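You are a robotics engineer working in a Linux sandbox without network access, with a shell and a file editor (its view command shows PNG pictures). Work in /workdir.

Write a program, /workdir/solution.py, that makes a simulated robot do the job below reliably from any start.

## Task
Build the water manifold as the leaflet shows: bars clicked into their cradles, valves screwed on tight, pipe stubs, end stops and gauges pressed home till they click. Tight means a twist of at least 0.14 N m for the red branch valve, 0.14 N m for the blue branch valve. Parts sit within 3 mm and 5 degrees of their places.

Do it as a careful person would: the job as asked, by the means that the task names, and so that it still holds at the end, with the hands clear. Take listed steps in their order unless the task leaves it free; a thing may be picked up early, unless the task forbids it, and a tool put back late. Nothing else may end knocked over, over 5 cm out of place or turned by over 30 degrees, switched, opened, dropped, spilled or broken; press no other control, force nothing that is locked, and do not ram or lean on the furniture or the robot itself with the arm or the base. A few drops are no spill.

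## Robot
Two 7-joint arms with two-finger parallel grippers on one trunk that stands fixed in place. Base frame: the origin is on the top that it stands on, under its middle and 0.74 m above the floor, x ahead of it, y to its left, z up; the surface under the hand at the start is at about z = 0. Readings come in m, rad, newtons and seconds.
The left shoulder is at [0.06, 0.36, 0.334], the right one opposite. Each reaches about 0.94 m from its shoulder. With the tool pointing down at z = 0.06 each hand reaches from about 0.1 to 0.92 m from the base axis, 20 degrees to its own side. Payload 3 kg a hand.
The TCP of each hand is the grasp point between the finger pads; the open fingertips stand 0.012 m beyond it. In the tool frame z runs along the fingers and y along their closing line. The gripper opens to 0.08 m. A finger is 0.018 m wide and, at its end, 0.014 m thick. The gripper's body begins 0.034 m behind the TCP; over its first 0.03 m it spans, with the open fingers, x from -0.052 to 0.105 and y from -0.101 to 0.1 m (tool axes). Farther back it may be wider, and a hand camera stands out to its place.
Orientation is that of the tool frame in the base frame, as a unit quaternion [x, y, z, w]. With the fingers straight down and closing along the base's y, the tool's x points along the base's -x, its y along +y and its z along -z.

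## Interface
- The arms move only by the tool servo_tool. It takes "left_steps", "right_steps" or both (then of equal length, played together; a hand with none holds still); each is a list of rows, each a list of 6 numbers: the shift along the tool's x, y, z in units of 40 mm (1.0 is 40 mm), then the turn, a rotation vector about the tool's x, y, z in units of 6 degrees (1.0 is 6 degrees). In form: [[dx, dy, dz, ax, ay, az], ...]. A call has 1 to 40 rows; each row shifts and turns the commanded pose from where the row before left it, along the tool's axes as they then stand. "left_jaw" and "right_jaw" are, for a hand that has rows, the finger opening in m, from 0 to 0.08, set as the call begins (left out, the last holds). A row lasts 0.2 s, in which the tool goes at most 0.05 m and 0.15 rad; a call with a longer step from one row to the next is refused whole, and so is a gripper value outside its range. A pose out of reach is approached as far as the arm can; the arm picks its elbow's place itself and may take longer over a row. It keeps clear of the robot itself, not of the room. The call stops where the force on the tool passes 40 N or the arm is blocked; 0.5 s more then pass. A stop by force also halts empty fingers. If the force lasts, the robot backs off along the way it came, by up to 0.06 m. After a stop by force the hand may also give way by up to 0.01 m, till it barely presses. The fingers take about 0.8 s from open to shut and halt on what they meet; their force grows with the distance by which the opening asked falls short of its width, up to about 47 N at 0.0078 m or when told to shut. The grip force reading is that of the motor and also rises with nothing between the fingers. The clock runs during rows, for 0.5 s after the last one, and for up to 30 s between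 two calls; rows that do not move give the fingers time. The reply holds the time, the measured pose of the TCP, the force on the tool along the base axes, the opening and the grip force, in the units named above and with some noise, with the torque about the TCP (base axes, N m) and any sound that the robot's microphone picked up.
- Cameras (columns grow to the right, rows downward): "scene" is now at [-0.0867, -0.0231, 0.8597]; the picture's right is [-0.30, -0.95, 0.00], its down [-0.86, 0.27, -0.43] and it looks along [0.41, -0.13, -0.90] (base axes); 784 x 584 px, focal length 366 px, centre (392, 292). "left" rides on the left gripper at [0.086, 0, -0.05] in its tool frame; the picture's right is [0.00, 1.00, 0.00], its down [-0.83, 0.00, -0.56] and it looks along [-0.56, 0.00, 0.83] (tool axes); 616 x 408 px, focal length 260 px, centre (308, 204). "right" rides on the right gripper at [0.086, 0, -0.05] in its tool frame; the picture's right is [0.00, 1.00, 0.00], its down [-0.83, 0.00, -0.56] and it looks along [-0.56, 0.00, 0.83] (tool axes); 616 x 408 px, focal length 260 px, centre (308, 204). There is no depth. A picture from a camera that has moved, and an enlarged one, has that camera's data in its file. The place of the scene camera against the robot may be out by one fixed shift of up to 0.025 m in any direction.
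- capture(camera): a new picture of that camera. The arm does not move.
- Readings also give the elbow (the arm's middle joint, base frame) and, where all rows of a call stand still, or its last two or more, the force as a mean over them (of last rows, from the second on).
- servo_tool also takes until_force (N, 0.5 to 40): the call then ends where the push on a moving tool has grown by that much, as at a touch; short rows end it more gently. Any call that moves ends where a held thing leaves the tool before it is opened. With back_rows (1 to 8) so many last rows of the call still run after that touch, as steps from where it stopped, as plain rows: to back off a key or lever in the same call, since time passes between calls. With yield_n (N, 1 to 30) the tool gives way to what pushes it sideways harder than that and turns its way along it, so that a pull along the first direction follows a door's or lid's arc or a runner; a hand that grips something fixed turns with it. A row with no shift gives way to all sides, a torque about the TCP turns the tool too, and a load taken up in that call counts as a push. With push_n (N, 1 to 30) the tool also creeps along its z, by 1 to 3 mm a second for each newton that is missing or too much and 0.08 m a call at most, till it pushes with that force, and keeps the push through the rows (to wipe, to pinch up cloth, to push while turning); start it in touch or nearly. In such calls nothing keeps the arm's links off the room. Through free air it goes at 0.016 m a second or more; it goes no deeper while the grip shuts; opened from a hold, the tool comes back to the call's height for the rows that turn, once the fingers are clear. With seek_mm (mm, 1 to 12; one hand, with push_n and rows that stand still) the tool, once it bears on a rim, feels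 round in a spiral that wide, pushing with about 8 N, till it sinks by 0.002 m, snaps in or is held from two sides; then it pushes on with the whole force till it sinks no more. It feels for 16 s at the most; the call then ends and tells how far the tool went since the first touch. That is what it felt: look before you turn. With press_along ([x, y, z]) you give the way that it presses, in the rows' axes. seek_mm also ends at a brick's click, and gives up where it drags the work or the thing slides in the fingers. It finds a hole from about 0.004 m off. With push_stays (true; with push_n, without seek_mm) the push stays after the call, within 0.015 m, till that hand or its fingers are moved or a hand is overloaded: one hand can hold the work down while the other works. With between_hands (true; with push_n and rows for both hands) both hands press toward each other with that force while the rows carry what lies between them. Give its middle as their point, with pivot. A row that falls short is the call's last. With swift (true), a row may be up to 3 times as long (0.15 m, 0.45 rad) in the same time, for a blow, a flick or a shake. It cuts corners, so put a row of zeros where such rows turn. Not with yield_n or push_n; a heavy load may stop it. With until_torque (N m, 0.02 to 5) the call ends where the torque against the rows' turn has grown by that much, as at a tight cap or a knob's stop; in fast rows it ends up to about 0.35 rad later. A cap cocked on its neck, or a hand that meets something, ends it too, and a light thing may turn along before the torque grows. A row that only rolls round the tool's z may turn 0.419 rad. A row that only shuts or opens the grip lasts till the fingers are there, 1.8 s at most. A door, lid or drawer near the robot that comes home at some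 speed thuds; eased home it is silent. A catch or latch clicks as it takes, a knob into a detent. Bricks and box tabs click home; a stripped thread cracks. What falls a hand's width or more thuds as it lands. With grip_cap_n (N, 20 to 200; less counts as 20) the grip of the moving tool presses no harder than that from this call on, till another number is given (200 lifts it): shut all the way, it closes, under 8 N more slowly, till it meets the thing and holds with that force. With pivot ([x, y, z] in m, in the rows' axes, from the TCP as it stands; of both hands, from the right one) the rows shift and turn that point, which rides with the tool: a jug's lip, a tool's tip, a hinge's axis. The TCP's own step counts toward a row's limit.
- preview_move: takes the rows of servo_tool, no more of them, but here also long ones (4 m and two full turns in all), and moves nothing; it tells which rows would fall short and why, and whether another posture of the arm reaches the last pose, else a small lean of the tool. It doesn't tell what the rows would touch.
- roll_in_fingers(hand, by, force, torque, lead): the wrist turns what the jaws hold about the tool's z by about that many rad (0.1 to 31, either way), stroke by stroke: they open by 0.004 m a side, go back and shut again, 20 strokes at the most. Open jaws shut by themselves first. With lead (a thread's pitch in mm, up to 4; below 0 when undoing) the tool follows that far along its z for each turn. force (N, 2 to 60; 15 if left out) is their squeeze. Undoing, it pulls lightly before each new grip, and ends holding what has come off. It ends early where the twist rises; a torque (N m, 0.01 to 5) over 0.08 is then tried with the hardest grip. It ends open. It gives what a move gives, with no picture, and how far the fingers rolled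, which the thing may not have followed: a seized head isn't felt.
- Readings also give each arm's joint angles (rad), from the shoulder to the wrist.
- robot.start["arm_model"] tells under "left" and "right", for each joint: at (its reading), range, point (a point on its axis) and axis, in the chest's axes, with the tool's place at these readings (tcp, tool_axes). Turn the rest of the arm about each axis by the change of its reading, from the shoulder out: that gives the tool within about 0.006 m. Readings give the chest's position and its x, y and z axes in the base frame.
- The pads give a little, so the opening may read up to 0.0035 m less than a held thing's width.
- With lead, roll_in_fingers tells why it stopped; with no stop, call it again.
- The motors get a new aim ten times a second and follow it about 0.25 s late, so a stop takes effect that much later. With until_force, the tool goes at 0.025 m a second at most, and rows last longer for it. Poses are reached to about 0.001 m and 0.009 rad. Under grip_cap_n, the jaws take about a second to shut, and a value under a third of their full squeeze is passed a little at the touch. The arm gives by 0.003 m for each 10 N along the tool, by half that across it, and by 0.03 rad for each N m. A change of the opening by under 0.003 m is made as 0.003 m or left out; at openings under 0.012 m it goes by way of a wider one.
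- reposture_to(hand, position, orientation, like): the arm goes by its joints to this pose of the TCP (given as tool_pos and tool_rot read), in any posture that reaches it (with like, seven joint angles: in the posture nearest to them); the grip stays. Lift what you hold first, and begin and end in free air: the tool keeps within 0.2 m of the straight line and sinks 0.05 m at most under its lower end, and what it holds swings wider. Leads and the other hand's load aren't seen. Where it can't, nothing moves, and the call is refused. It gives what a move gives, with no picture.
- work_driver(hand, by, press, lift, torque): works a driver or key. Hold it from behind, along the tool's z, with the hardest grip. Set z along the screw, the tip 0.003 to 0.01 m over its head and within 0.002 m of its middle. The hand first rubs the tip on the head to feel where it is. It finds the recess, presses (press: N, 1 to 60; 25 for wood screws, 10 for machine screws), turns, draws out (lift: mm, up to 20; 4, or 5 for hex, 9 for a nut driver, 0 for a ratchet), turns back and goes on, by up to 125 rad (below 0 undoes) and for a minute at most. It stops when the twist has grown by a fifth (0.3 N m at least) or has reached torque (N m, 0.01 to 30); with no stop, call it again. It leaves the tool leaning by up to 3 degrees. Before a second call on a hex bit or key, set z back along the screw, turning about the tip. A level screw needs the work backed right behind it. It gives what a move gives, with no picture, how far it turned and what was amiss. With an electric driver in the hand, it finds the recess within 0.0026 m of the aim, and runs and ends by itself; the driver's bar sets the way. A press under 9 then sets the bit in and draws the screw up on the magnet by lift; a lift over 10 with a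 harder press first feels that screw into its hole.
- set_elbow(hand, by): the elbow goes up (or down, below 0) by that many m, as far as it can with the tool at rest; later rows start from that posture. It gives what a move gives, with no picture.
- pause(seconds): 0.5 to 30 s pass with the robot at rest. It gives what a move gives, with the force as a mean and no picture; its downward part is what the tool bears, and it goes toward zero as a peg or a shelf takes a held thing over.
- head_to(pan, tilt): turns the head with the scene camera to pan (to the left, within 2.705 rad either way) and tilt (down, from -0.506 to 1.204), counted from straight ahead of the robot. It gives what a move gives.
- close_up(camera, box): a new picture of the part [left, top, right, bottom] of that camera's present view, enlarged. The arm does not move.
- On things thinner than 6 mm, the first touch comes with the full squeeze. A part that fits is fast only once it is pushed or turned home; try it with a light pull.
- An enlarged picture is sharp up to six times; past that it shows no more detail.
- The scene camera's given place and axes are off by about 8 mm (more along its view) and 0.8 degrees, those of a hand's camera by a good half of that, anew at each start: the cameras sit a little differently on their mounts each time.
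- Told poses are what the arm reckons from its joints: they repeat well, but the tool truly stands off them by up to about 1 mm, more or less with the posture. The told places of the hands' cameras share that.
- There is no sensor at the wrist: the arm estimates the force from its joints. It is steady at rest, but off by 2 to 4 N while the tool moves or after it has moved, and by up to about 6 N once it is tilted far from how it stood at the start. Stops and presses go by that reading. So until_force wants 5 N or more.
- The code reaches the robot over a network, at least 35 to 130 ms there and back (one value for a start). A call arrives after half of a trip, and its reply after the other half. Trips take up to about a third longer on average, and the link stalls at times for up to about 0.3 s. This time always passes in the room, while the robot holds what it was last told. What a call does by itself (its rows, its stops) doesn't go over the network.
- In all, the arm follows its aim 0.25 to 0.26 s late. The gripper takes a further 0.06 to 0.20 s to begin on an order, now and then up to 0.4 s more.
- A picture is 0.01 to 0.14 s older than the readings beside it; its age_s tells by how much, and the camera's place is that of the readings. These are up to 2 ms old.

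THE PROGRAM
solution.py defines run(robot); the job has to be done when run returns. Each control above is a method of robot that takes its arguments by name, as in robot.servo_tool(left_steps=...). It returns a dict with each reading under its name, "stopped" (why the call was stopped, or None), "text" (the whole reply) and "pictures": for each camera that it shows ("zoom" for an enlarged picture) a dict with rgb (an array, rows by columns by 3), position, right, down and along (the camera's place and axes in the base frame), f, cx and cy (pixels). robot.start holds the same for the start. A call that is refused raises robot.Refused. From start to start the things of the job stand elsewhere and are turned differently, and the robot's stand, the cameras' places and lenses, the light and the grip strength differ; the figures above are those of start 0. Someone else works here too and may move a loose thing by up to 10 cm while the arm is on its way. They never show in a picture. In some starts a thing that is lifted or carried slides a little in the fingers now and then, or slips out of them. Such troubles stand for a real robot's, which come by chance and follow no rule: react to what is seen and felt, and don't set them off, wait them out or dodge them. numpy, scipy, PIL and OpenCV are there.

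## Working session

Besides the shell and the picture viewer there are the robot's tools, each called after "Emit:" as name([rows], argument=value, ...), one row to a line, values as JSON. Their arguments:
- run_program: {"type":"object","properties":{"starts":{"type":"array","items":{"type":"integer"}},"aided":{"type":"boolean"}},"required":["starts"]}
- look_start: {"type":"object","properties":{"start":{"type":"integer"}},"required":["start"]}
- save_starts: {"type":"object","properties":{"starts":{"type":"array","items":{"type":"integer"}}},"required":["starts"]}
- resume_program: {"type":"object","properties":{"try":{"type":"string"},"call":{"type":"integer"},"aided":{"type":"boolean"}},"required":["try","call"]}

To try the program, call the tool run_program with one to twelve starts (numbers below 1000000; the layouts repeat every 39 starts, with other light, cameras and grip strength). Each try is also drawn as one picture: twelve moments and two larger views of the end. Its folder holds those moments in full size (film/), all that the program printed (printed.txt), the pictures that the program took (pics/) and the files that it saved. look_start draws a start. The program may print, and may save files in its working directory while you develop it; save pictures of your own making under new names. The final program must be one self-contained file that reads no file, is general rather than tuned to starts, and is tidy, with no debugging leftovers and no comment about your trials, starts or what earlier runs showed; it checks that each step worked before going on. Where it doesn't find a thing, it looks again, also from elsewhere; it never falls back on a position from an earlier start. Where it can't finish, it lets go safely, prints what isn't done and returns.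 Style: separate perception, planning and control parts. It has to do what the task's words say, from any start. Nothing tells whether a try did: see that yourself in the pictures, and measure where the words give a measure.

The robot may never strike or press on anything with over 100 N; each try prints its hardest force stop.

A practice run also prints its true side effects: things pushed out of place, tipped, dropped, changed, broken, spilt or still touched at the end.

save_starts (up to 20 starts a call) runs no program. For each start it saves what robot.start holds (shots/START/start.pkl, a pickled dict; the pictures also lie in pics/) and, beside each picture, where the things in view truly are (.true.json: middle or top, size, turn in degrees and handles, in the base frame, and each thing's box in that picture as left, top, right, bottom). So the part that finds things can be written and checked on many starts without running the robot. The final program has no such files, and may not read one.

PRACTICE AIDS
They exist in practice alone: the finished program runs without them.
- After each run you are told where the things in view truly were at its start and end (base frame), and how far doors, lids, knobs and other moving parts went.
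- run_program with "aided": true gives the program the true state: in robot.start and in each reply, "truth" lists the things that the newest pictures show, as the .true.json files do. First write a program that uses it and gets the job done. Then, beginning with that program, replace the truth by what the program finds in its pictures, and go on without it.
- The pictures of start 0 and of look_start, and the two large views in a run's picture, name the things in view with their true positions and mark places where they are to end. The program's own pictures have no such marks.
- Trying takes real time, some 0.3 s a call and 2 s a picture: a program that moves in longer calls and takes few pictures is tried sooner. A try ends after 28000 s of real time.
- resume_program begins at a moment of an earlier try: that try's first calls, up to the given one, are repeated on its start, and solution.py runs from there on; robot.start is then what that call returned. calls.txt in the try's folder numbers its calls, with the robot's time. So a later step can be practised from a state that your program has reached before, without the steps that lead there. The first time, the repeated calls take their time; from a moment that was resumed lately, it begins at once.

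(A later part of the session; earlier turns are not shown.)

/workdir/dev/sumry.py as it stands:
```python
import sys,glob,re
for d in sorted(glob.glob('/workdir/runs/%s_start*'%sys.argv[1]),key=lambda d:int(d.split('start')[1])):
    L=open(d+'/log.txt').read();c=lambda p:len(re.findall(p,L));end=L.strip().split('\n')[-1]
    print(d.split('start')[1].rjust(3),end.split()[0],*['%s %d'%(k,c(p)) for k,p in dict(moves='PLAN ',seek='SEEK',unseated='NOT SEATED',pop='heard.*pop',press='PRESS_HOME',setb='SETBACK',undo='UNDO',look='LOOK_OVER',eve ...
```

Emit:
run_program(starts=[39,40,41,42,43,44,46,47,49,50,51,52])

```text
start 39: the program ran to its end; ended at 2769 s after 2170 calls; force stops 0; side effects: none; picture: runs/037_start39/film.png
truly, at the start (base frame, m): hot manifold bar middle [0.15, 0.171, 0.02], turned -107.0 degrees; red branch valve middle [0.371, 0.022, 0.014], turned -170.0 degrees; long red pipe stub middle [0.374, 0.219, 0.055], turned -76.0 degrees; pressure gauge middle [0.522, -0.159, 0.02], turned -81.0 degrees; red branch valve middle [0.259, 0.068, 0.029], turned -90.0 degrees; short red pipe stub middle [0.388, 0.16, 0.04], turned -76.0 degrees; end stop middle [0.476, 0.183, 0.013], turned -71.0 degrees; red branch valve middle [0.334, 0.294, 0.014], turned -5.0 degrees; short red pipe stub middle [0.402, 0.102, 0.04], turned -76.0 degrees; end stop middle [0.592, 0.208, 0.013], turned -99.0 degrees; cold manifold bar middle [0.302, -0.477, 0.02], turned -72.0 degrees; blue branch valve middle [0.143, -0.232, 0.014], turned -10.0 degrees; short blue pipe stub middle [0.423, -0.42, 0.04], turned -92.0 degrees; end stop middle [0.498, -0.392, 0.013], turned -95.0 degrees; blue branch valve middle [0.587, -0.538, 0.014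], turned 129.0 degrees; short blue pipe stub middle [0.422, -0.48, 0.04], turned -92.0 degrees
truly, at the end (base frame, m): hot manifold bar middle [0.268, -0.15, 0.04], turned 90.0 degrees; red branch valve middle [0.264, -0.15, 0.077], turned -88.0 degrees; long red pipe stub middle [0.268, -0.07, 0.136], turned -45.0 degrees; pressure gauge middle [0.362, -0.23, 0.187], turned -112.0 degrees; red branch valve middle [0.264, -0.23, 0.077], turned -93.0 degrees; end stop middle [0.362, -0.07, 0.149], turned -86.0 degrees; red branch valve middle [0.264, -0.07, 0.077], turned -91.0 degrees; short red pipe stub middle [0.268, -0.23, 0.121], turned -164.0 degrees; end stop middle [0.268, -0.15, 0.149], turned -161.0 degrees; cold manifold bar middle [0.362, -0.15, 0.04], turned -90.0 degrees; blue branch valve middle [0.358, -0.07, 0.077], turned -89.0 degrees; short blue pipe stub middle [0.362, -0.15, 0.121], turned -1.0 degrees; end stop middle [0.268, -0.23, 0.149], turned -66.0 degrees; blue branch valve middle [0.358, -0.23, 0.077], turned -88.0 degrees; short blue pipe stub middle [0.362, -0.07, 0.121], turned -75.0 degrees; end stop middle [0.362, -0.15, 0.149], turned -11.0 degrees
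The manifold is built.

start 40: the program ran to its end; ended at 2849 s after 2063 calls; force stops 0; side effects: none; picture: runs/037_start40/film.png
truly, at the start (base frame, m): hot manifold bar middle [0.201, 0.101, 0.02], turned -70.0 degrees; red branch valve middle [0.451, -0.119, 0.014], turned -170.0 degrees; long red pipe stub middle [0.417, 0.123, 0.055], turned -88.0 degrees; pressure gauge middle [0.473, -0.224, 0.02], turned -148.0 degrees; red branch valve middle [0.332, 0.077, 0.029], turned -80.0 degrees; short red pipe stub middle [0.419, 0.063, 0.04], turned -88.0 degrees; end stop middle [0.53, 0.004, 0.013], turned -111.0 degrees; red branch valve middle [0.686, 0.063, 0.014], turned 63.0 degrees; short red pipe stub middle [0.421, 0.003, 0.04], turned -88.0 degrees; end stop middle [0.53, 0.146, 0.013], turned -115.0 degrees; cold manifold bar middle [0.111, -0.482, 0.014], turned -173.0 degrees; blue branch valve middle [0.439, -0.374, 0.014], turned 72.0 degrees; short blue pipe stub middle [0.34, -0.445, 0.04], turned -97.0 degrees; end stop middle [0.436, -0.455, 0.013], turned -71.0 degrees; blue branch valve middle [0.478, -0.615, 0.014], turned 142.0 degrees; short blue pipe stub middle [0.333, -0.504, 0.04], turned -97.0 degrees
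truly, at the end (base frame, m): hot manifold bar middle [0.268, -0.25, 0.04], turned 90.0 degrees; red branch valve middle [0.264, -0.17, 0.077], turned -88.0 degrees; long red pipe stub middle [0.268, -0.17, 0.136], turned -149.0 degrees; pressure gauge middle [0.362, -0.33, 0.187], turned 107.0 degrees; red branch valve middle [0.264, -0.33, 0.077], turned -88.0 degrees; short red pipe stub middle [0.268, -0.25, 0.121], turned -167.0 degrees; end stop middle [0.362, -0.17, 0.149], turned -142.0 degrees; red branch valve middle [0.264, -0.25, 0.077], turned -88.0 degrees; short red pipe stub middle [0.268, -0.33, 0.121], turned 154.0 degrees; end stop middle [0.268, -0.25, 0.149], turned 125.0 degrees; cold manifold bar middle [0.362, -0.25, 0.04], turned -90.0 degrees; blue branch valve middle [0.358, -0.25, 0.077], turned -90.0 degrees; short blue pipe stub middle [0.362, -0.25, 0.121], turned -63.0 degrees; end stop middle [0.362, -0.25, 0.149], turned 93.0 degrees; blue branch valve middle [0.358, -0.33, 0.077], turned -88.0 degrees; short blue pipe stub middle [0.362, -0.17, 0.121], turned -110.0 degrees
The manifold is built.

start 41: the program ran to its end; ended at 2765 s after 2018 calls; force stops 0; side effects: none; picture: runs/037_start41/film.png
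truly, at the start (base frame, m): hot manifold bar middle [0.168, 0.195, 0.02], turned -89.0 degrees; red branch valve middle [0.156, -0.076, 0.014], turned 15.0 degrees; long red pipe stub middle [0.374, 0.237, 0.055], turned -85.0 degrees; pressure gauge middle [0.472, -0.025, 0.02], turned -126.0 degrees; red branch valve middle [0.255, 0.134, 0.029], turned -68.0 degrees; short red pipe stub middle [0.379, 0.177, 0.04], turned -85.0 degrees; end stop middle [0.453, 0.155, 0.013], turned -61.0 degrees; red branch valve middle [0.185, 0.371, 0.014], turned 91.0 degrees; short red pipe stub middle [0.384, 0.118, 0.04], turned -85.0 degrees; end stop middle [0.476, 0.335, 0.013], turned -83.0 degrees; cold manifold bar middle [0.189, -0.413, 0.014], turned 73.0 degrees; blue branch valve middle [0.472, -0.181, 0.014], turned -88.0 degrees; short blue pipe stub middle [0.396, -0.309, 0.04], turned -98.0 degrees; end stop middle [0.458, -0.242, 0.013], turned -75.0 degrees; blue branch valve middle [0.302, -0.42, 0.014], turned 99.0 degrees; short blue pipe stub middle [0.387, -0.368, 0.04], turned -98.0 degrees
truly, at the end (base frame, m): hot manifold bar middle [0.268, -0.1, 0.04], turned -90.0 degrees; red branch valve middle [0.264, -0.1, 0.077], turned -89.0 degrees; long red pipe stub middle [0.268, -0.02, 0.136], turned -65.0 degrees; pressure gauge middle [0.362, -0.18, 0.186], turned -155.0 degrees; red branch valve middle [0.264, -0.18, 0.077], turned -92.0 degrees; short red pipe stub middle [0.268, -0.1, 0.121], turned -139.0 degrees; end stop middle [0.362, -0.02, 0.149], turned -108.0 degrees; red branch valve middle [0.264, -0.02, 0.077], turned -92.0 degrees; short red pipe stub middle [0.268, -0.18, 0.121], turned -123.0 degrees; end stop middle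 [0.268, -0.1, 0.149], turned -172.0 degrees; cold manifold bar middle [0.362, -0.1, 0.04], turned -90.0 degrees; blue branch valve middle [0.358, -0.18, 0.077], turned -91.0 degrees; short blue pipe stub middle [0.362, -0.1, 0.121], turned -110.0 degrees; end stop middle [0.362, -0.1, 0.149], turned -120.0 degrees; blue branch valve middle [0.358, -0.02, 0.077], turned -92.0 degrees; short blue pipe stub middle [0.362, -0.02, 0.121], turned -163.0 degrees
The manifold is built.

start 42: the program ran to its end; ended at 3037 s after 2157 calls; force stops 2, the hardest at 40 N; side effects: none; picture: runs/037_start42/film.png
truly, at the start (base frame, m): hot manifold bar middle [0.238, 0.089, 0.02], turned -93.0 degrees; red branch valve middle [0.071, -0.112, 0.014], turned -44.0 degrees; long red pipe stub middle [0.396, 0.158, 0.055], turned -87.0 degrees; pressure gauge middle [0.295, -0.083, 0.02], turned -146.0 degrees; red branch valve middle [0.321, 0.014, 0.014], turned 107.0 degrees; short red pipe stub middle [0.399, 0.098, 0.04], turned -87.0 degrees; end stop middle [0.549, 0.064, 0.013], turned -83.0 degrees; red branch valve middle [0.411, 0.242, 0.014], turned 167.0 degrees; short red pipe stub middle [0.402, 0.038, 0.04], turned -87.0 degrees; end stop middle [0.477, 0.087, 0.013], turned -93.0 degrees; blue branch valve middle [0.375, -0.423, 0.014], turned -8.0 degrees; short blue pipe stub middle [0.394, -0.547, 0.04], turned -96.0 degrees; end stop middle [0.48, -0.503, 0.013], turned -59.0 degrees; blue branch valve middle [0.624, -0.517, 0.014], turned 65.0 degrees; short blue pipe stub middle [0.388, -0.607, 0.04], turned -96.0 degrees; end stop middle [0.509, -0.599, 0.013], turned -67.0 degrees
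truly, at the end (base frame, m): hot manifold bar middle [0.268, -0.25, 0.04], turned -90.0 degrees; red branch valve middle [0.264, -0.33, 0.077], turned -88.0 degrees; long red pipe stub middle [0.268, -0.17, 0.136], turned -117.0 degrees; pressure gauge middle [0.362, -0.33, 0.186], turned -131.0 degrees; red branch valve middle [0.264, -0.17, 0.077], turned -89.0 degrees; short red pipe stub middle [0.268, -0.25, 0.121], turned -131.0 degrees; end stop middle [0.268, -0.25, 0.149], turned -37.0 degrees; red branch valve middle [0.264, -0.25, 0.077], turned -90.0 degrees; short red pipe stub middle [0.268, -0.33, 0.121], turned 134.0 degrees; end stop middle [0.362, -0.17, 0.149], turned -120.0 degrees; cold manifold bar middle [0.362, -0.25, 0.04], turned -90.0 degrees; blue branch valve middle [0.358, -0.25, 0.077], turned -88.0 degrees; short blue pipe stub middle [0.362, -0.25, 0.121], turned -107.0 degrees; end stop middle [0.362, -0.25, 0.149], turned -14.0 degrees; blue branch valve middle [0.359, -0.169, 0.077], turned -105.0 degrees; short blue pipe stub middle [0.362, -0.17, 0.121], turned 6.0 degrees
The manifold is built.

start 43: the program ran to its end; ended at 3688 s after 2624 calls; force stops 0; side effects: none; picture: runs/037_start43/film.png
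truly, at the start (base frame, m): red branch valve middle [0.494, 0.451, 0.014], turned 111.0 degrees; long red pipe stub middle [0.423, 0.598, 0.055], turned -90.0 degrees; pressure gauge middle [0.506, 0.298, 0.02], turned 169.0 degrees; red branch valve middle [0.302, 0.515, 0.029], turned -51.0 degrees; short red pipe stub middle [0.423, 0.538, 0.04], turned -90.0 degrees; end stop middle [0.364, 0.617, 0.013], turned -82.0 degrees; red branch valve middle [0.64, 0.615, 0.014], turned -70.0 degrees; short red pipe stub middle [0.424, 0.478, 0.04], turned -90.0 degrees; end stop middle [0.405, 0.685, 0.013], turned -73.0 degrees; cold manifold bar middle [0.154, -0.105, 0.014], turned 93.0 degrees; blue branch valve middle [0.186, 0.091, 0.014], turned 174.0 degrees; short blue pipe stub middle [0.382, -0.02, 0.04], turned -87.0 degrees; end stop middle [0.389, 0.064, 0.013], turned -103.0 degrees; blue branch valve middle [0.452, -0.235, 0.014], turned -72.0 degrees; short blue pipe stub middle [0.384, -0.08, 0.04], turned -87.0 degrees; end stop middle [0.477, -0.07, 0.013], turned -117.0 degrees
truly, at the end (base frame, m): hot manifold bar middle [0.268, 0.25, 0.04], turned 90.0 degrees; red branch valve middle [0.264, 0.25, 0.077], turned -91.0 degrees; long red pipe stub middle [0.268, 0.33, 0.136], turned -107.0 degrees; pressure gauge middle [0.506, 0.298, 0.02], turned 169.0 degrees; red branch valve middle [0.264, 0.17, 0.077], turned -86.0 degrees; short red pipe stub middle [0.268, 0.25, 0.121], turned -105.0 degrees; end stop middle [0.362, 0.33, 0.149], turned -80.0 degrees; red branch valve middle [0.264, 0.33, 0.077], turned -87.0 degrees; short red pipe stub middle [0.268, 0.17, 0.121], turned -180.0 degrees; end stop middle [0.268, 0.17, 0.149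], turned -162.0 degrees; cold manifold bar middle [0.362, 0.25, 0.04], turned 90.0 degrees; blue branch valve middle [0.358, 0.25, 0.077], turned -89.0 degrees; short blue pipe stub middle [0.362, 0.33, 0.121], turned -47.0 degrees; end stop middle [0.362, 0.25, 0.149], turned -12.0 degrees; blue branch valve middle [0.358, 0.17, 0.077], turned -89.0 degrees; short blue pipe stub middle [0.362, 0.25, 0.121], turned -32.0 degrees
CRASH RuntimeError('dev guard')
Not done: end stop, gauge, gauge

start 44: the program ran to its end; ended at 2870 s after 2055 calls; force stops 1, the hardest at 41 N; side effects: none; picture: runs/037_start44/film.png
truly, at the start (base frame, m): hot manifold bar middle [0.195, 0.185, 0.02], turned -107.0 degrees; red branch valve middle [0.191, -0.093, 0.014], turned 34.0 degrees; long red pipe stub middle [0.392, 0.216, 0.055], turned -94.0 degrees; pressure gauge middle [0.511, 0.003, 0.02], turned -68.0 degrees; red branch valve middle [0.285, 0.06, 0.029], turned -77.0 degrees; short red pipe stub middle [0.387, 0.157, 0.04], turned -94.0 degrees; end stop middle [0.449, 0.038, 0.013], turned -81.0 degrees; red branch valve middle [0.583, 0.21, 0.014], turned -37.0 degrees; short red pipe stub middle [0.383, 0.097, 0.04], turned -94.0 degrees; end stop middle [0.441, 0.303, 0.013], turned -69.0 degrees; cold manifold bar middle [0.2, -0.49, 0.014], turned 12.0 degrees; blue branch valve middle [0.256, -0.368, 0.014], turned 155.0 degrees; short blue pipe stub middle [0.388, -0.379, 0.04], turned -89.0 degrees; end stop middle [0.463, -0.402, 0.013], turned -72.0 degrees; blue branch valve middle [0.467, -0.539, 0.014], turned 130.0 degrees; short blue pipe stub middle [0.389, -0.439, 0.04], turned -89.0 degrees
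truly, at the end (base frame, m): hot manifold bar middle [0.268, -0.15, 0.04], turned 90.0 degrees; red branch valve middle [0.264, -0.07, 0.077], turned -91.0 degrees; long red pipe stub middle [0.268, -0.07, 0.136], turned -137.0 degrees; pressure gauge middle [0.362, -0.23, 0.186], turned -82.0 degrees; red branch valve middle [0.264, -0.23, 0.077], turned -92.0 degrees; short red pipe stub middle [0.268, -0.15, 0.121], turned -107.0 degrees; end stop middle [0.362, -0.15, 0.149], turned -35.0 degrees; red branch valve middle [0.264, -0.15, 0.077], turned -90.0 degrees; short red pipe stub middle [0.268, -0.23, 0.121], turned 148.0 degrees; end stop middle [0.268, -0.15, 0.149], turned -130.0 degrees; cold manifold bar middle [0.362, -0.15, 0.04], turned -90.0 degrees; blue branch valve middle [0.358, -0.07, 0.077], turned -90.0 degrees; short blue pipe stub middle [0.362, -0.15, 0.121], turned -47.0 degrees; end stop middle [0.268, -0.23, 0.149], turned -57.0 degrees; blue branch valve middle [0.358, -0.15, 0.077], turned -91.0 degrees; short blue pipe stub middle [0.362, -0.07, 0.121], turned -92.0 degrees
The manifold is built.

start 46: the program ran to its end; ended at 2822 s after 1965 calls; force stops 0; side effects: none; picture: runs/037_start46/film.png
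truly, at the start (base frame, m): hot manifold bar middle [0.155, 0.073, 0.02], turned -98.0 degrees; red branch valve middle [0.495, -0.049, 0.014], turned 102.0 degrees; long red pipe stub middle [0.382, 0.142, 0.055], turned -76.0 degrees; pressure gauge middle [0.296, -0.023, 0.02], turned 92.0 degrees; red branch valve middle [0.294, 0.067, 0.029], turned -94.0 degrees; short red pipe stub middle [0.396, 0.084, 0.04], turned -76.0 degrees; end stop middle [0.355, -0.066, 0.013], turned -80.0 degrees; red branch valve middle [0.546, 0.087, 0.014], turned -141.0 degrees; short red pipe stub middle [0.41, 0.026, 0.04], turned -76.0 degrees; end stop middle [0.481, 0.181, 0.013], turned -102.0 degrees; blue branch valve middle [0.378, -0.435, 0.014], turned 111.0 degrees; short blue pipe stub middle [0.381, -0.516, 0.04], turned -74.0 degrees; end stop middle [0.499, -0.477, 0.013], turned -116.0 degrees; blue branch valve middle [0.277, -0.588, 0.014], turned -5.0 degrees; short blue pipe stub middle [0.398, -0.574, 0.04], turned -74.0 degrees; end stop middle [0.508, -0.524, 0.013], turned -85.0 degrees
truly, at the end (base frame, m): hot manifold bar middle [0.268, -0.25, 0.04], turned -90.0 degrees; red branch valve middle [0.264, -0.25, 0.077], turned -92.0 degrees; long red pipe stub middle [0.268, -0.17, 0.136], turned -90.0 degrees; pressure gauge middle [0.362, -0.33, 0.187], turned 92.0 degrees; red branch valve middle [0.264, -0.33, 0.077], turned -90.0 degrees; short red pipe stub middle [0.268, -0.25, 0.121], turned -89.0 degrees; end stop middle [0.362, -0.25, 0.149], turned -64.0 degrees; red branch valve middle [0.264, -0.17, 0.077], turned -91.0 degrees; short red pipe stub middle [0.268, -0.33, 0.121], turned 122.0 degrees; end stop middle [0.268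, -0.25, 0.149], turned 138.0 degrees; cold manifold bar middle [0.362, -0.25, 0.04], turned -90.0 degrees; blue branch valve middle [0.358, -0.33, 0.077], turned -89.0 degrees; short blue pipe stub middle [0.362, -0.25, 0.121], turned -90.0 degrees; end stop middle [0.362, -0.17, 0.149], turned 19.0 degrees; blue branch valve middle [0.358, -0.25, 0.077], turned -89.0 degrees; short blue pipe stub middle [0.362, -0.17, 0.121], turned -91.0 degrees
The manifold is built.

start 47: the program ran to its end; ended at 29 s after 31 calls; force stops 0; side effects: none; picture: runs/037_start47/film.png
truly, at the start (base frame, m): hot manifold bar middle [0.155, 0.055, 0.02], turned -75.0 degrees; red branch valve middle [0.254, -0.038, 0.014], turned 170.0 degrees; long red pipe stub middle [0.416, 0.088, 0.055], turned -90.0 degrees; pressure gauge middle [0.457, -0.171, 0.02], turned -97.0 degrees; red branch valve middle [0.307, 0.056, 0.029], turned -93.0 degrees; short red pipe stub middle [0.416, 0.028, 0.04], turned -90.0 degrees; end stop middle [0.504, 0.041, 0.013], turned -105.0 degrees; red branch valve middle [0.319, 0.142, 0.014], turned -172.0 degrees; short red pipe stub middle [0.415, -0.032, 0.04], turned -90.0 degrees; end stop middle [0.442, 0.171, 0.013], turned -122.0 degrees; cold manifold bar middle [0.108, -0.484, 0.014], turned 177.0 degrees; blue branch valve middle [0.425, -0.38, 0.014], turned -103.0 degrees; short blue pipe stub middle [0.382, -0.503, 0.04], turned -89.0 degrees; end stop middle [0.448, -0.459, 0.013], turned -117.0 degrees; blue branch valve middle [0.696, -0.59, 0.014], turned -49.0 degrees; short blue pipe stub middle [0.383, -0.563, 0.04], turned -89.0 degrees
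truly, at the end (base frame, m): hot manifold bar middle [0.155, 0.055, 0.02], turned -75.0 degrees; red branch valve middle [0.254, -0.038, 0.014], turned 170.0 degrees; long red pipe stub middle [0.416, 0.088, 0.055], turned -90.0 degrees; pressure gauge middle [0.457, -0.171, 0.02], turned -97.0 degrees; red branch valve middle [0.307, 0.056, 0.029], turned -93.0 degrees; short red pipe stub middle [0.416, 0.028, 0.04], turned -90.0 degrees; end stop middle [0.504, 0.041, 0.013], turned -105.0 degrees; red branch valve middle [0.319, 0.142, 0.014], turned -172.0 degrees; short red pipe stub middle [0.415, -0.032, 0.04], turned -90.0 degrees; end stop middle [0.442, 0.171, 0.013], turned -122.0 degrees; cold manifold bar middle [0.108, -0.484, 0.014], turned 177.0 degrees; blue branch valve middle [0.425, -0.38, 0.014], turned -103.0 degrees; short blue pipe stub middle [0.382, -0.503, 0.04], turned -89.0 degrees; end stop middle [0.448, -0.459, 0.013], turned -117.0 degrees; blue branch valve middle [0.696, -0.59, 0.014], turned -49.0 degrees; short blue pipe stub middle [0.383, -0.563, 0.04], turned -89.0 degrees
CRASH Setback('the board is nowhere to be seen')
Not done:

start 49: the program ran to its end; ended at 3847 s after 2947 calls; force stops 1, the hardest at 41 N; side effects: none; picture: runs/037_start49/film.png
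truly, at the start (base frame, m): hot manifold bar middle [0.223, 0.045, 0.02], turned -90.0 degrees; red branch valve middle [0.153, -0.043, 0.014], turned -18.0 degrees; long red pipe stub middle [0.346, 0.132, 0.055], turned -76.0 degrees; pressure gauge middle [0.287, -0.08, 0.02], turned 170.0 degrees; red branch valve middle [0.392, -0.062, 0.029], turned -112.0 degrees; short red pipe stub middle [0.361, 0.074, 0.04], turned -76.0 degrees; end stop middle [0.463, 0.096, 0.013], turned -51.0 degrees; red branch valve middle [0.542, 0.147, 0.014], turned -34.0 degrees; short red pipe stub middle [0.376, 0.015, 0.04], turned -76.0 degrees; end stop middle [0.449, 0.203, 0.013], turned -110.0 degrees; cold manifold bar middle [0.116, -0.517, 0.014], turned 18.0 degrees; blue branch valve middle [0.461, -0.355, 0.014], turned -116.0 degrees; short blue pipe stub middle [0.39, -0.518, 0.04], turned -76.0 degrees; end stop middle [0.525, -0.44, 0.013], turned -97.0 degrees; blue branch valve middle [0.578, -0.516, 0.014], turned -171.0 degrees; short blue pipe stub middle [0.404, -0.577, 0.04], turned -76.0 degrees
truly, at the end (base frame, m): hot manifold bar middle [0.268, -0.25, 0.04], turned -90.0 degrees; red branch valve middle [0.264, -0.17, 0.077], turned -90.0 degrees; long red pipe stub middle [0.268, -0.17, 0.136], turned -59.0 degrees; pressure gauge middle [0.362, -0.33, 0.186], turned -175.0 degrees; red branch valve middle [0.264, -0.329, 0.077], turned -97.0 degrees; short red pipe stub middle [0.268, -0.25, 0.121], turned -105.0 degrees; end stop middle [0.362, -0.17, 0.149], turned -61.0 degrees; red branch valve middle [0.264, -0.25, 0.077], turned -91.0 degrees; short red pipe stub middle [0.268, -0.33, 0.121], turned 166.0 degrees; end stop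 middle [0.394, 0.086, 0.012], turned -151.0 degrees; cold manifold bar middle [0.362, -0.25, 0.04], turned -90.0 degrees; blue branch valve middle [0.358, -0.25, 0.077], turned -88.0 degrees; end stop middle [0.362, -0.25, 0.149], turned 54.0 degrees; blue branch valve middle [0.358, -0.33, 0.077], turned -89.0 degrees; end stop middle [0.268, -0.33, 0.149], turned 128.0 degrees; blue branch valve middle [0.358, -0.17, 0.077], turned -91.0 degrees
Not done: end stop

start 50: the program ran to its end; ended at 2681 s after 1921 calls; force stops 1, the hardest at 40 N; side effects: none; picture: runs/037_start50/film.png
truly, at the start (base frame, m): hot manifold bar middle [0.254, 0.151, 0.02], turned -81.0 degrees; red branch valve middle [0.143, -0.018, 0.014], turned -100.0 degrees; long red pipe stub middle [0.389, 0.25, 0.055], turned -91.0 degrees; pressure gauge middle [0.359, 0.036, 0.02], turned 45.0 degrees; red branch valve middle [0.596, 0.173, 0.014], turned 63.0 degrees; short red pipe stub middle [0.387, 0.19, 0.04], turned -91.0 degrees; end stop middle [0.498, 0.116, 0.013], turned -78.0 degrees; red branch valve middle [0.552, 0.318, 0.014], turned 162.0 degrees; short red pipe stub middle [0.386, 0.13, 0.04], turned -91.0 degrees; end stop middle [0.444, 0.191, 0.013], turned -85.0 degrees; cold manifold bar middle [0.166, -0.476, 0.014], turned 16.0 degrees; blue branch valve middle [0.538, -0.213, 0.014], turned -179.0 degrees; short blue pipe stub middle [0.4, -0.428, 0.04], turned -92.0 degrees; end stop middle [0.488, -0.409, 0.013], turned -96.0 degrees; blue branch valve middle [0.311, -0.573, 0.014], turned 177.0 degrees; short blue pipe stub middle [0.398, -0.488, 0.04], turned -92.0 degrees
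truly, at the end (base frame, m): hot manifold bar middle [0.268, -0.15, 0.04], turned -90.0 degrees; red branch valve middle [0.264, -0.07, 0.077], turned -89.0 degrees; long red pipe stub middle [0.268, -0.07, 0.136], turned -118.0 degrees; pressure gauge middle [0.362, -0.23, 0.186], turned 45.0 degrees; red branch valve middle [0.264, -0.23, 0.077], turned -91.0 degrees; short red pipe stub middle [0.268, -0.15, 0.121], turned -148.0 degrees; end stop middle [0.362, -0.07, 0.149], turned -108.0 degrees; red branch valve middle [0.264, -0.15, 0.077], turned -91.0 degrees; short red pipe stub middle [0.268, -0.23, 0.121], turned -163.0 degrees; end stop middle [0.268, -0.15, 0.149], turned -132.0 degrees; cold manifold bar middle [0.362, -0.15, 0.04], turned -90.0 degrees; blue branch valve middle [0.358, -0.23, 0.077], turned -89.0 degrees; short blue pipe stub middle [0.362, -0.15, 0.121], turned -32.0 degrees; end stop middle [0.362, -0.15, 0.149], turned -21.0 degrees; blue branch valve middle [0.358, -0.15, 0.077], turned -91.0 degrees; short blue pipe stub middle [0.362, -0.07, 0.121], turned 48.0 degrees
The manifold is built.

start 51: the program ran to its end; ended at 2568 s after 1929 calls; force stops 0; side effects: none; picture: runs/037_start51/film.png
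truly, at the start (base frame, m): hot manifold bar middle [0.177, 0.087, 0.02], turned -82.0 degrees; red branch valve middle [0.295, 0.034, 0.014], turned 75.0 degrees; long red pipe stub middle [0.394, 0.22, 0.055], turned -78.0 degrees; pressure gauge middle [0.473, -0.036, 0.02], turned 57.0 degrees; red branch valve middle [0.293, 0.132, 0.029], turned -55.0 degrees; short red pipe stub middle [0.406, 0.162, 0.04], turned -78.0 degrees; end stop middle [0.528, 0.163, 0.013], turned -57.0 degrees; red branch valve middle [0.569, 0.279, 0.014], turned 116.0 degrees; short red pipe stub middle [0.419, 0.103, 0.04], turned -78.0 degrees; end stop middle [0.593, 0.167, 0.013], turned -124.0 degrees; cold manifold bar middle [0.185, -0.546, 0.014], turned 126.0 degrees; blue branch valve middle [0.444, -0.278, 0.014], turned -18.0 degrees; short blue pipe stub middle [0.359, -0.381, 0.04], turned -74.0 degrees; end stop middle [0.468, -0.384, 0.013], turned -88.0 degrees; blue branch valve middle [0.553, -0.395, 0.014], turned 132.0 degrees; short blue pipe stub middle [0.375, -0.438, 0.04], turned -74.0 degrees
truly, at the end (base frame, m): hot manifold bar middle [0.268, -0.15, 0.04], turned -90.0 degrees; red branch valve middle [0.264, -0.15, 0.077], turned -89.0 degrees; long red pipe stub middle [0.268, -0.07, 0.136], turned -123.0 degrees; pressure gauge middle [0.362, -0.23, 0.186], turned 58.0 degrees; red branch valve middle [0.264, -0.23, 0.077], turned -88.0 degrees; short red pipe stub middle [0.268, -0.23, 0.121], turned -180.0 degrees; end stop middle [0.362, -0.07, 0.149], turned 169.0 degrees; red branch valve middle [0.264, -0.07, 0.077], turned -92.0 degrees; end stop middle [0.268, -0.15, 0.149], turned -124.0 degrees; cold manifold bar middle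 [0.362, -0.15, 0.04], turned 90.0 degrees; blue branch valve middle [0.358, -0.23, 0.077], turned -88.0 degrees; short blue pipe stub middle [0.362, -0.15, 0.121], turned -61.0 degrees; end stop middle [0.362, -0.15, 0.149], turned 166.0 degrees; blue branch valve middle [0.358, -0.15, 0.077], turned -88.0 degrees; short blue pipe stub middle [0.362, -0.07, 0.121], turned 74.0 degrees; end stop middle [0.268, -0.23, 0.149], turned -82.0 degrees
The manifold is built.

start 52: the program ran to its end; ended at 2022 s after 1417 calls; force stops 2, the hardest at 40 N; side effects: none; picture: runs/037_start52/film.png
truly, at the start (base frame, m): hot manifold bar middle [0.153, 0.088, 0.02], turned -76.0 degrees; red branch valve middle [0.513, -0.198, 0.014], turned 71.0 degrees; long red pipe stub middle [0.36, 0.118, 0.055], turned -67.0 degrees; pressure gauge middle [0.318, -0.078, 0.02], turned -65.0 degrees; red branch valve middle [0.276, 0.085, 0.014], turned 63.0 degrees; short red pipe stub middle [0.384, 0.063, 0.04], turned -67.0 degrees; end stop middle [0.488, 0.086, 0.013], turned -71.0 degrees; red branch valve middle [0.648, 0.101, 0.014], turned 171.0 degrees; short red pipe stub middle [0.407, 0.008, 0.04], turned -67.0 degrees; end stop middle [0.504, 0.184, 0.013], turned -90.0 degrees; cold manifold bar middle [0.179, -0.51, 0.014], turned -178.0 degrees; blue branch valve middle [0.432, -0.249, 0.014], turned -121.0 degrees; short blue pipe stub middle [0.361, -0.483, 0.04], turned -101.0 degrees; end stop middle [0.489, -0.483, 0.013], turned -79.0 degrees; blue branch valve middle [0.342, -0.712, 0.014], turned 130.0 degrees; short blue pipe stub middle [0.35, -0.542, 0.04], turned -101.0 degrees
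truly, at the end (base frame, m): hot manifold bar middle [0.268, -0.25, 0.04], turned 90.0 degrees; red branch valve middle [0.264, -0.25, 0.077], turned -89.0 degrees; long red pipe stub middle [0.268, -0.17, 0.136], turned -40.0 degrees; pressure gauge middle [0.268, -0.17, 0.187], turned -36.0 degrees; red branch valve middle [0.264, -0.17, 0.077], turned -90.0 degrees; short red pipe stub middle [0.268, -0.25, 0.121], turned -115.0 degrees; end stop middle [0.488, 0.086, 0.013], turned -71.0 degrees; red branch valve middle [0.264, -0.33, 0.077], turned -91.0 degrees; short red pipe stub middle [0.268, -0.33, 0.121], turned 81.0 degrees; end stop middle [0.504, 0.184, 0.013], turned -90.0 degrees; cold manifold bar middle [0.357, -0.25, 0.034], turned -90.0 degrees; blue branch valve middle [0.175, -0.803, 0.014], turned 119.0 degrees; short blue pipe stub middle [0.361, -0.483, 0.04], turned -101.0 degrees; end stop middle [0.268, -0.25, 0.149], turned -49.0 degrees; blue branch valve middle [0.342, -0.712, 0.014], turned 130.0 degrees; short blue pipe stub middle [0.35, -0.542, 0.04], turned -101.0 degrees
Not done: blue bar, blue valve, blue valve, blue valve, blue short stub, blue short stub, blue long stub, end stop, end stop, gauge
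```

```bash
cd /workdir; python3 dev/sumry.py 037 | cut -c1-250; cat runs/037_start47/log.txt | cut -c1-200; ls runs/037_start47/pics | head -50
```

```text
 39 2769.2 moves 40 seek 4 pop 1 press 2 setb 2 look 6 every 1 refused 3 | 0 undone  real 3307 cpu 302
 40 2849.2 moves 33 seek 4 press 1 look 1 refused 4 | 0 undone  real 3325 cpu 342
 41 2764.7 moves 31 seek 6 press 1 refused 2 | 0 undone  real 3277 cpu 255
 42 3037.2 moves 36 seek 5 pop 1 press 1 setb 5 look 5 refused 5 stop40 2 | 0 undone  real 3457 cpu 307
 43 3688.1 moves 58 seek 5 setb 7 look 18 every 3 refused 6 crash 1 | 3 undone  real 5358 cpu 1580
 44 2869.7 moves 31 seek 1 pop 1 press 2 setb 2 look 3 every 1 refused 1 | 0 undone  real 3311 cpu 266
 46 2822.1 moves 31 seek 2 refused 3 | 0 undone  real 3311 cpu 265
 47 29.2 crash 1 | 0 undone  real 43 cpu 4
 49 3847.2 moves 55 pop 1 press 5 setb 7 look 6 every 12 refused 3 | 1 undone  real 4447 cpu 614
 50 2680.7 moves 31 seek 3 press 1 setb 2 look 2 refused 2 stop40 1 | 0 undone  real 3202 cpu 262
 51 2568.3 moves 27 seek 3 press 1 look 1 refused 1 | 0 undone  real 3015 cpu 204
 52 2021.9 moves 22 press 5 setb 6 undo 4 look 7 refused 3 stop40 2 | 10 undone  real 2445 cpu 253
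  22.6 #28 CRASH Traceback (most recent call last):
  File "solution.py", line 2897, in run
    try: job.work()
         ~~~~~~~~^^
  File "solution.py", line 2762, in work
    self.pilot.survey()
    ~~~~~~~~~~~~~~~~~^^
  File "solution.py", line 2813, in new
    r=old(self,*a,**k)
  File "solution.py", line 2204, in survey
    scene.set_board(self.seek_board())
                    ~~~~~~~~~~~~~~~^^
  File "solution.py", line 2187, in seek_board
    raise Setback("the board is nowhere to be seen")
<run_path>.Setback: the board is nowhere to be seen

  29.2 #31 END [] real 43 cpu 4
000_left.json
000_left.png
000_right.json
000_right.png
000_scene.json
000_scene.png
005_zoom.json
005_zoom.png
006_zoom.json
006_zoom.png
007_zoom.json
007_zoom.png
008_zoom.json
008_zoom.png
011_zoom.json
011_zoom.png
012_zoom.json
012_zoom.png
013_zoom.json
013_zoom.png
014_zoom.json
014_zoom.png
022_zoom.json
022_zoom.png
023_zoom.json
023_zoom.png
024_zoom.json
024_zoom.png
025_zoom.json
025_zoom.png
028_zoom.json
028_zoom.png
029_zoom.json
029_zoom.png
030_zoom.json
030_zoom.png
032_zoom.json
032_zoom.png
```

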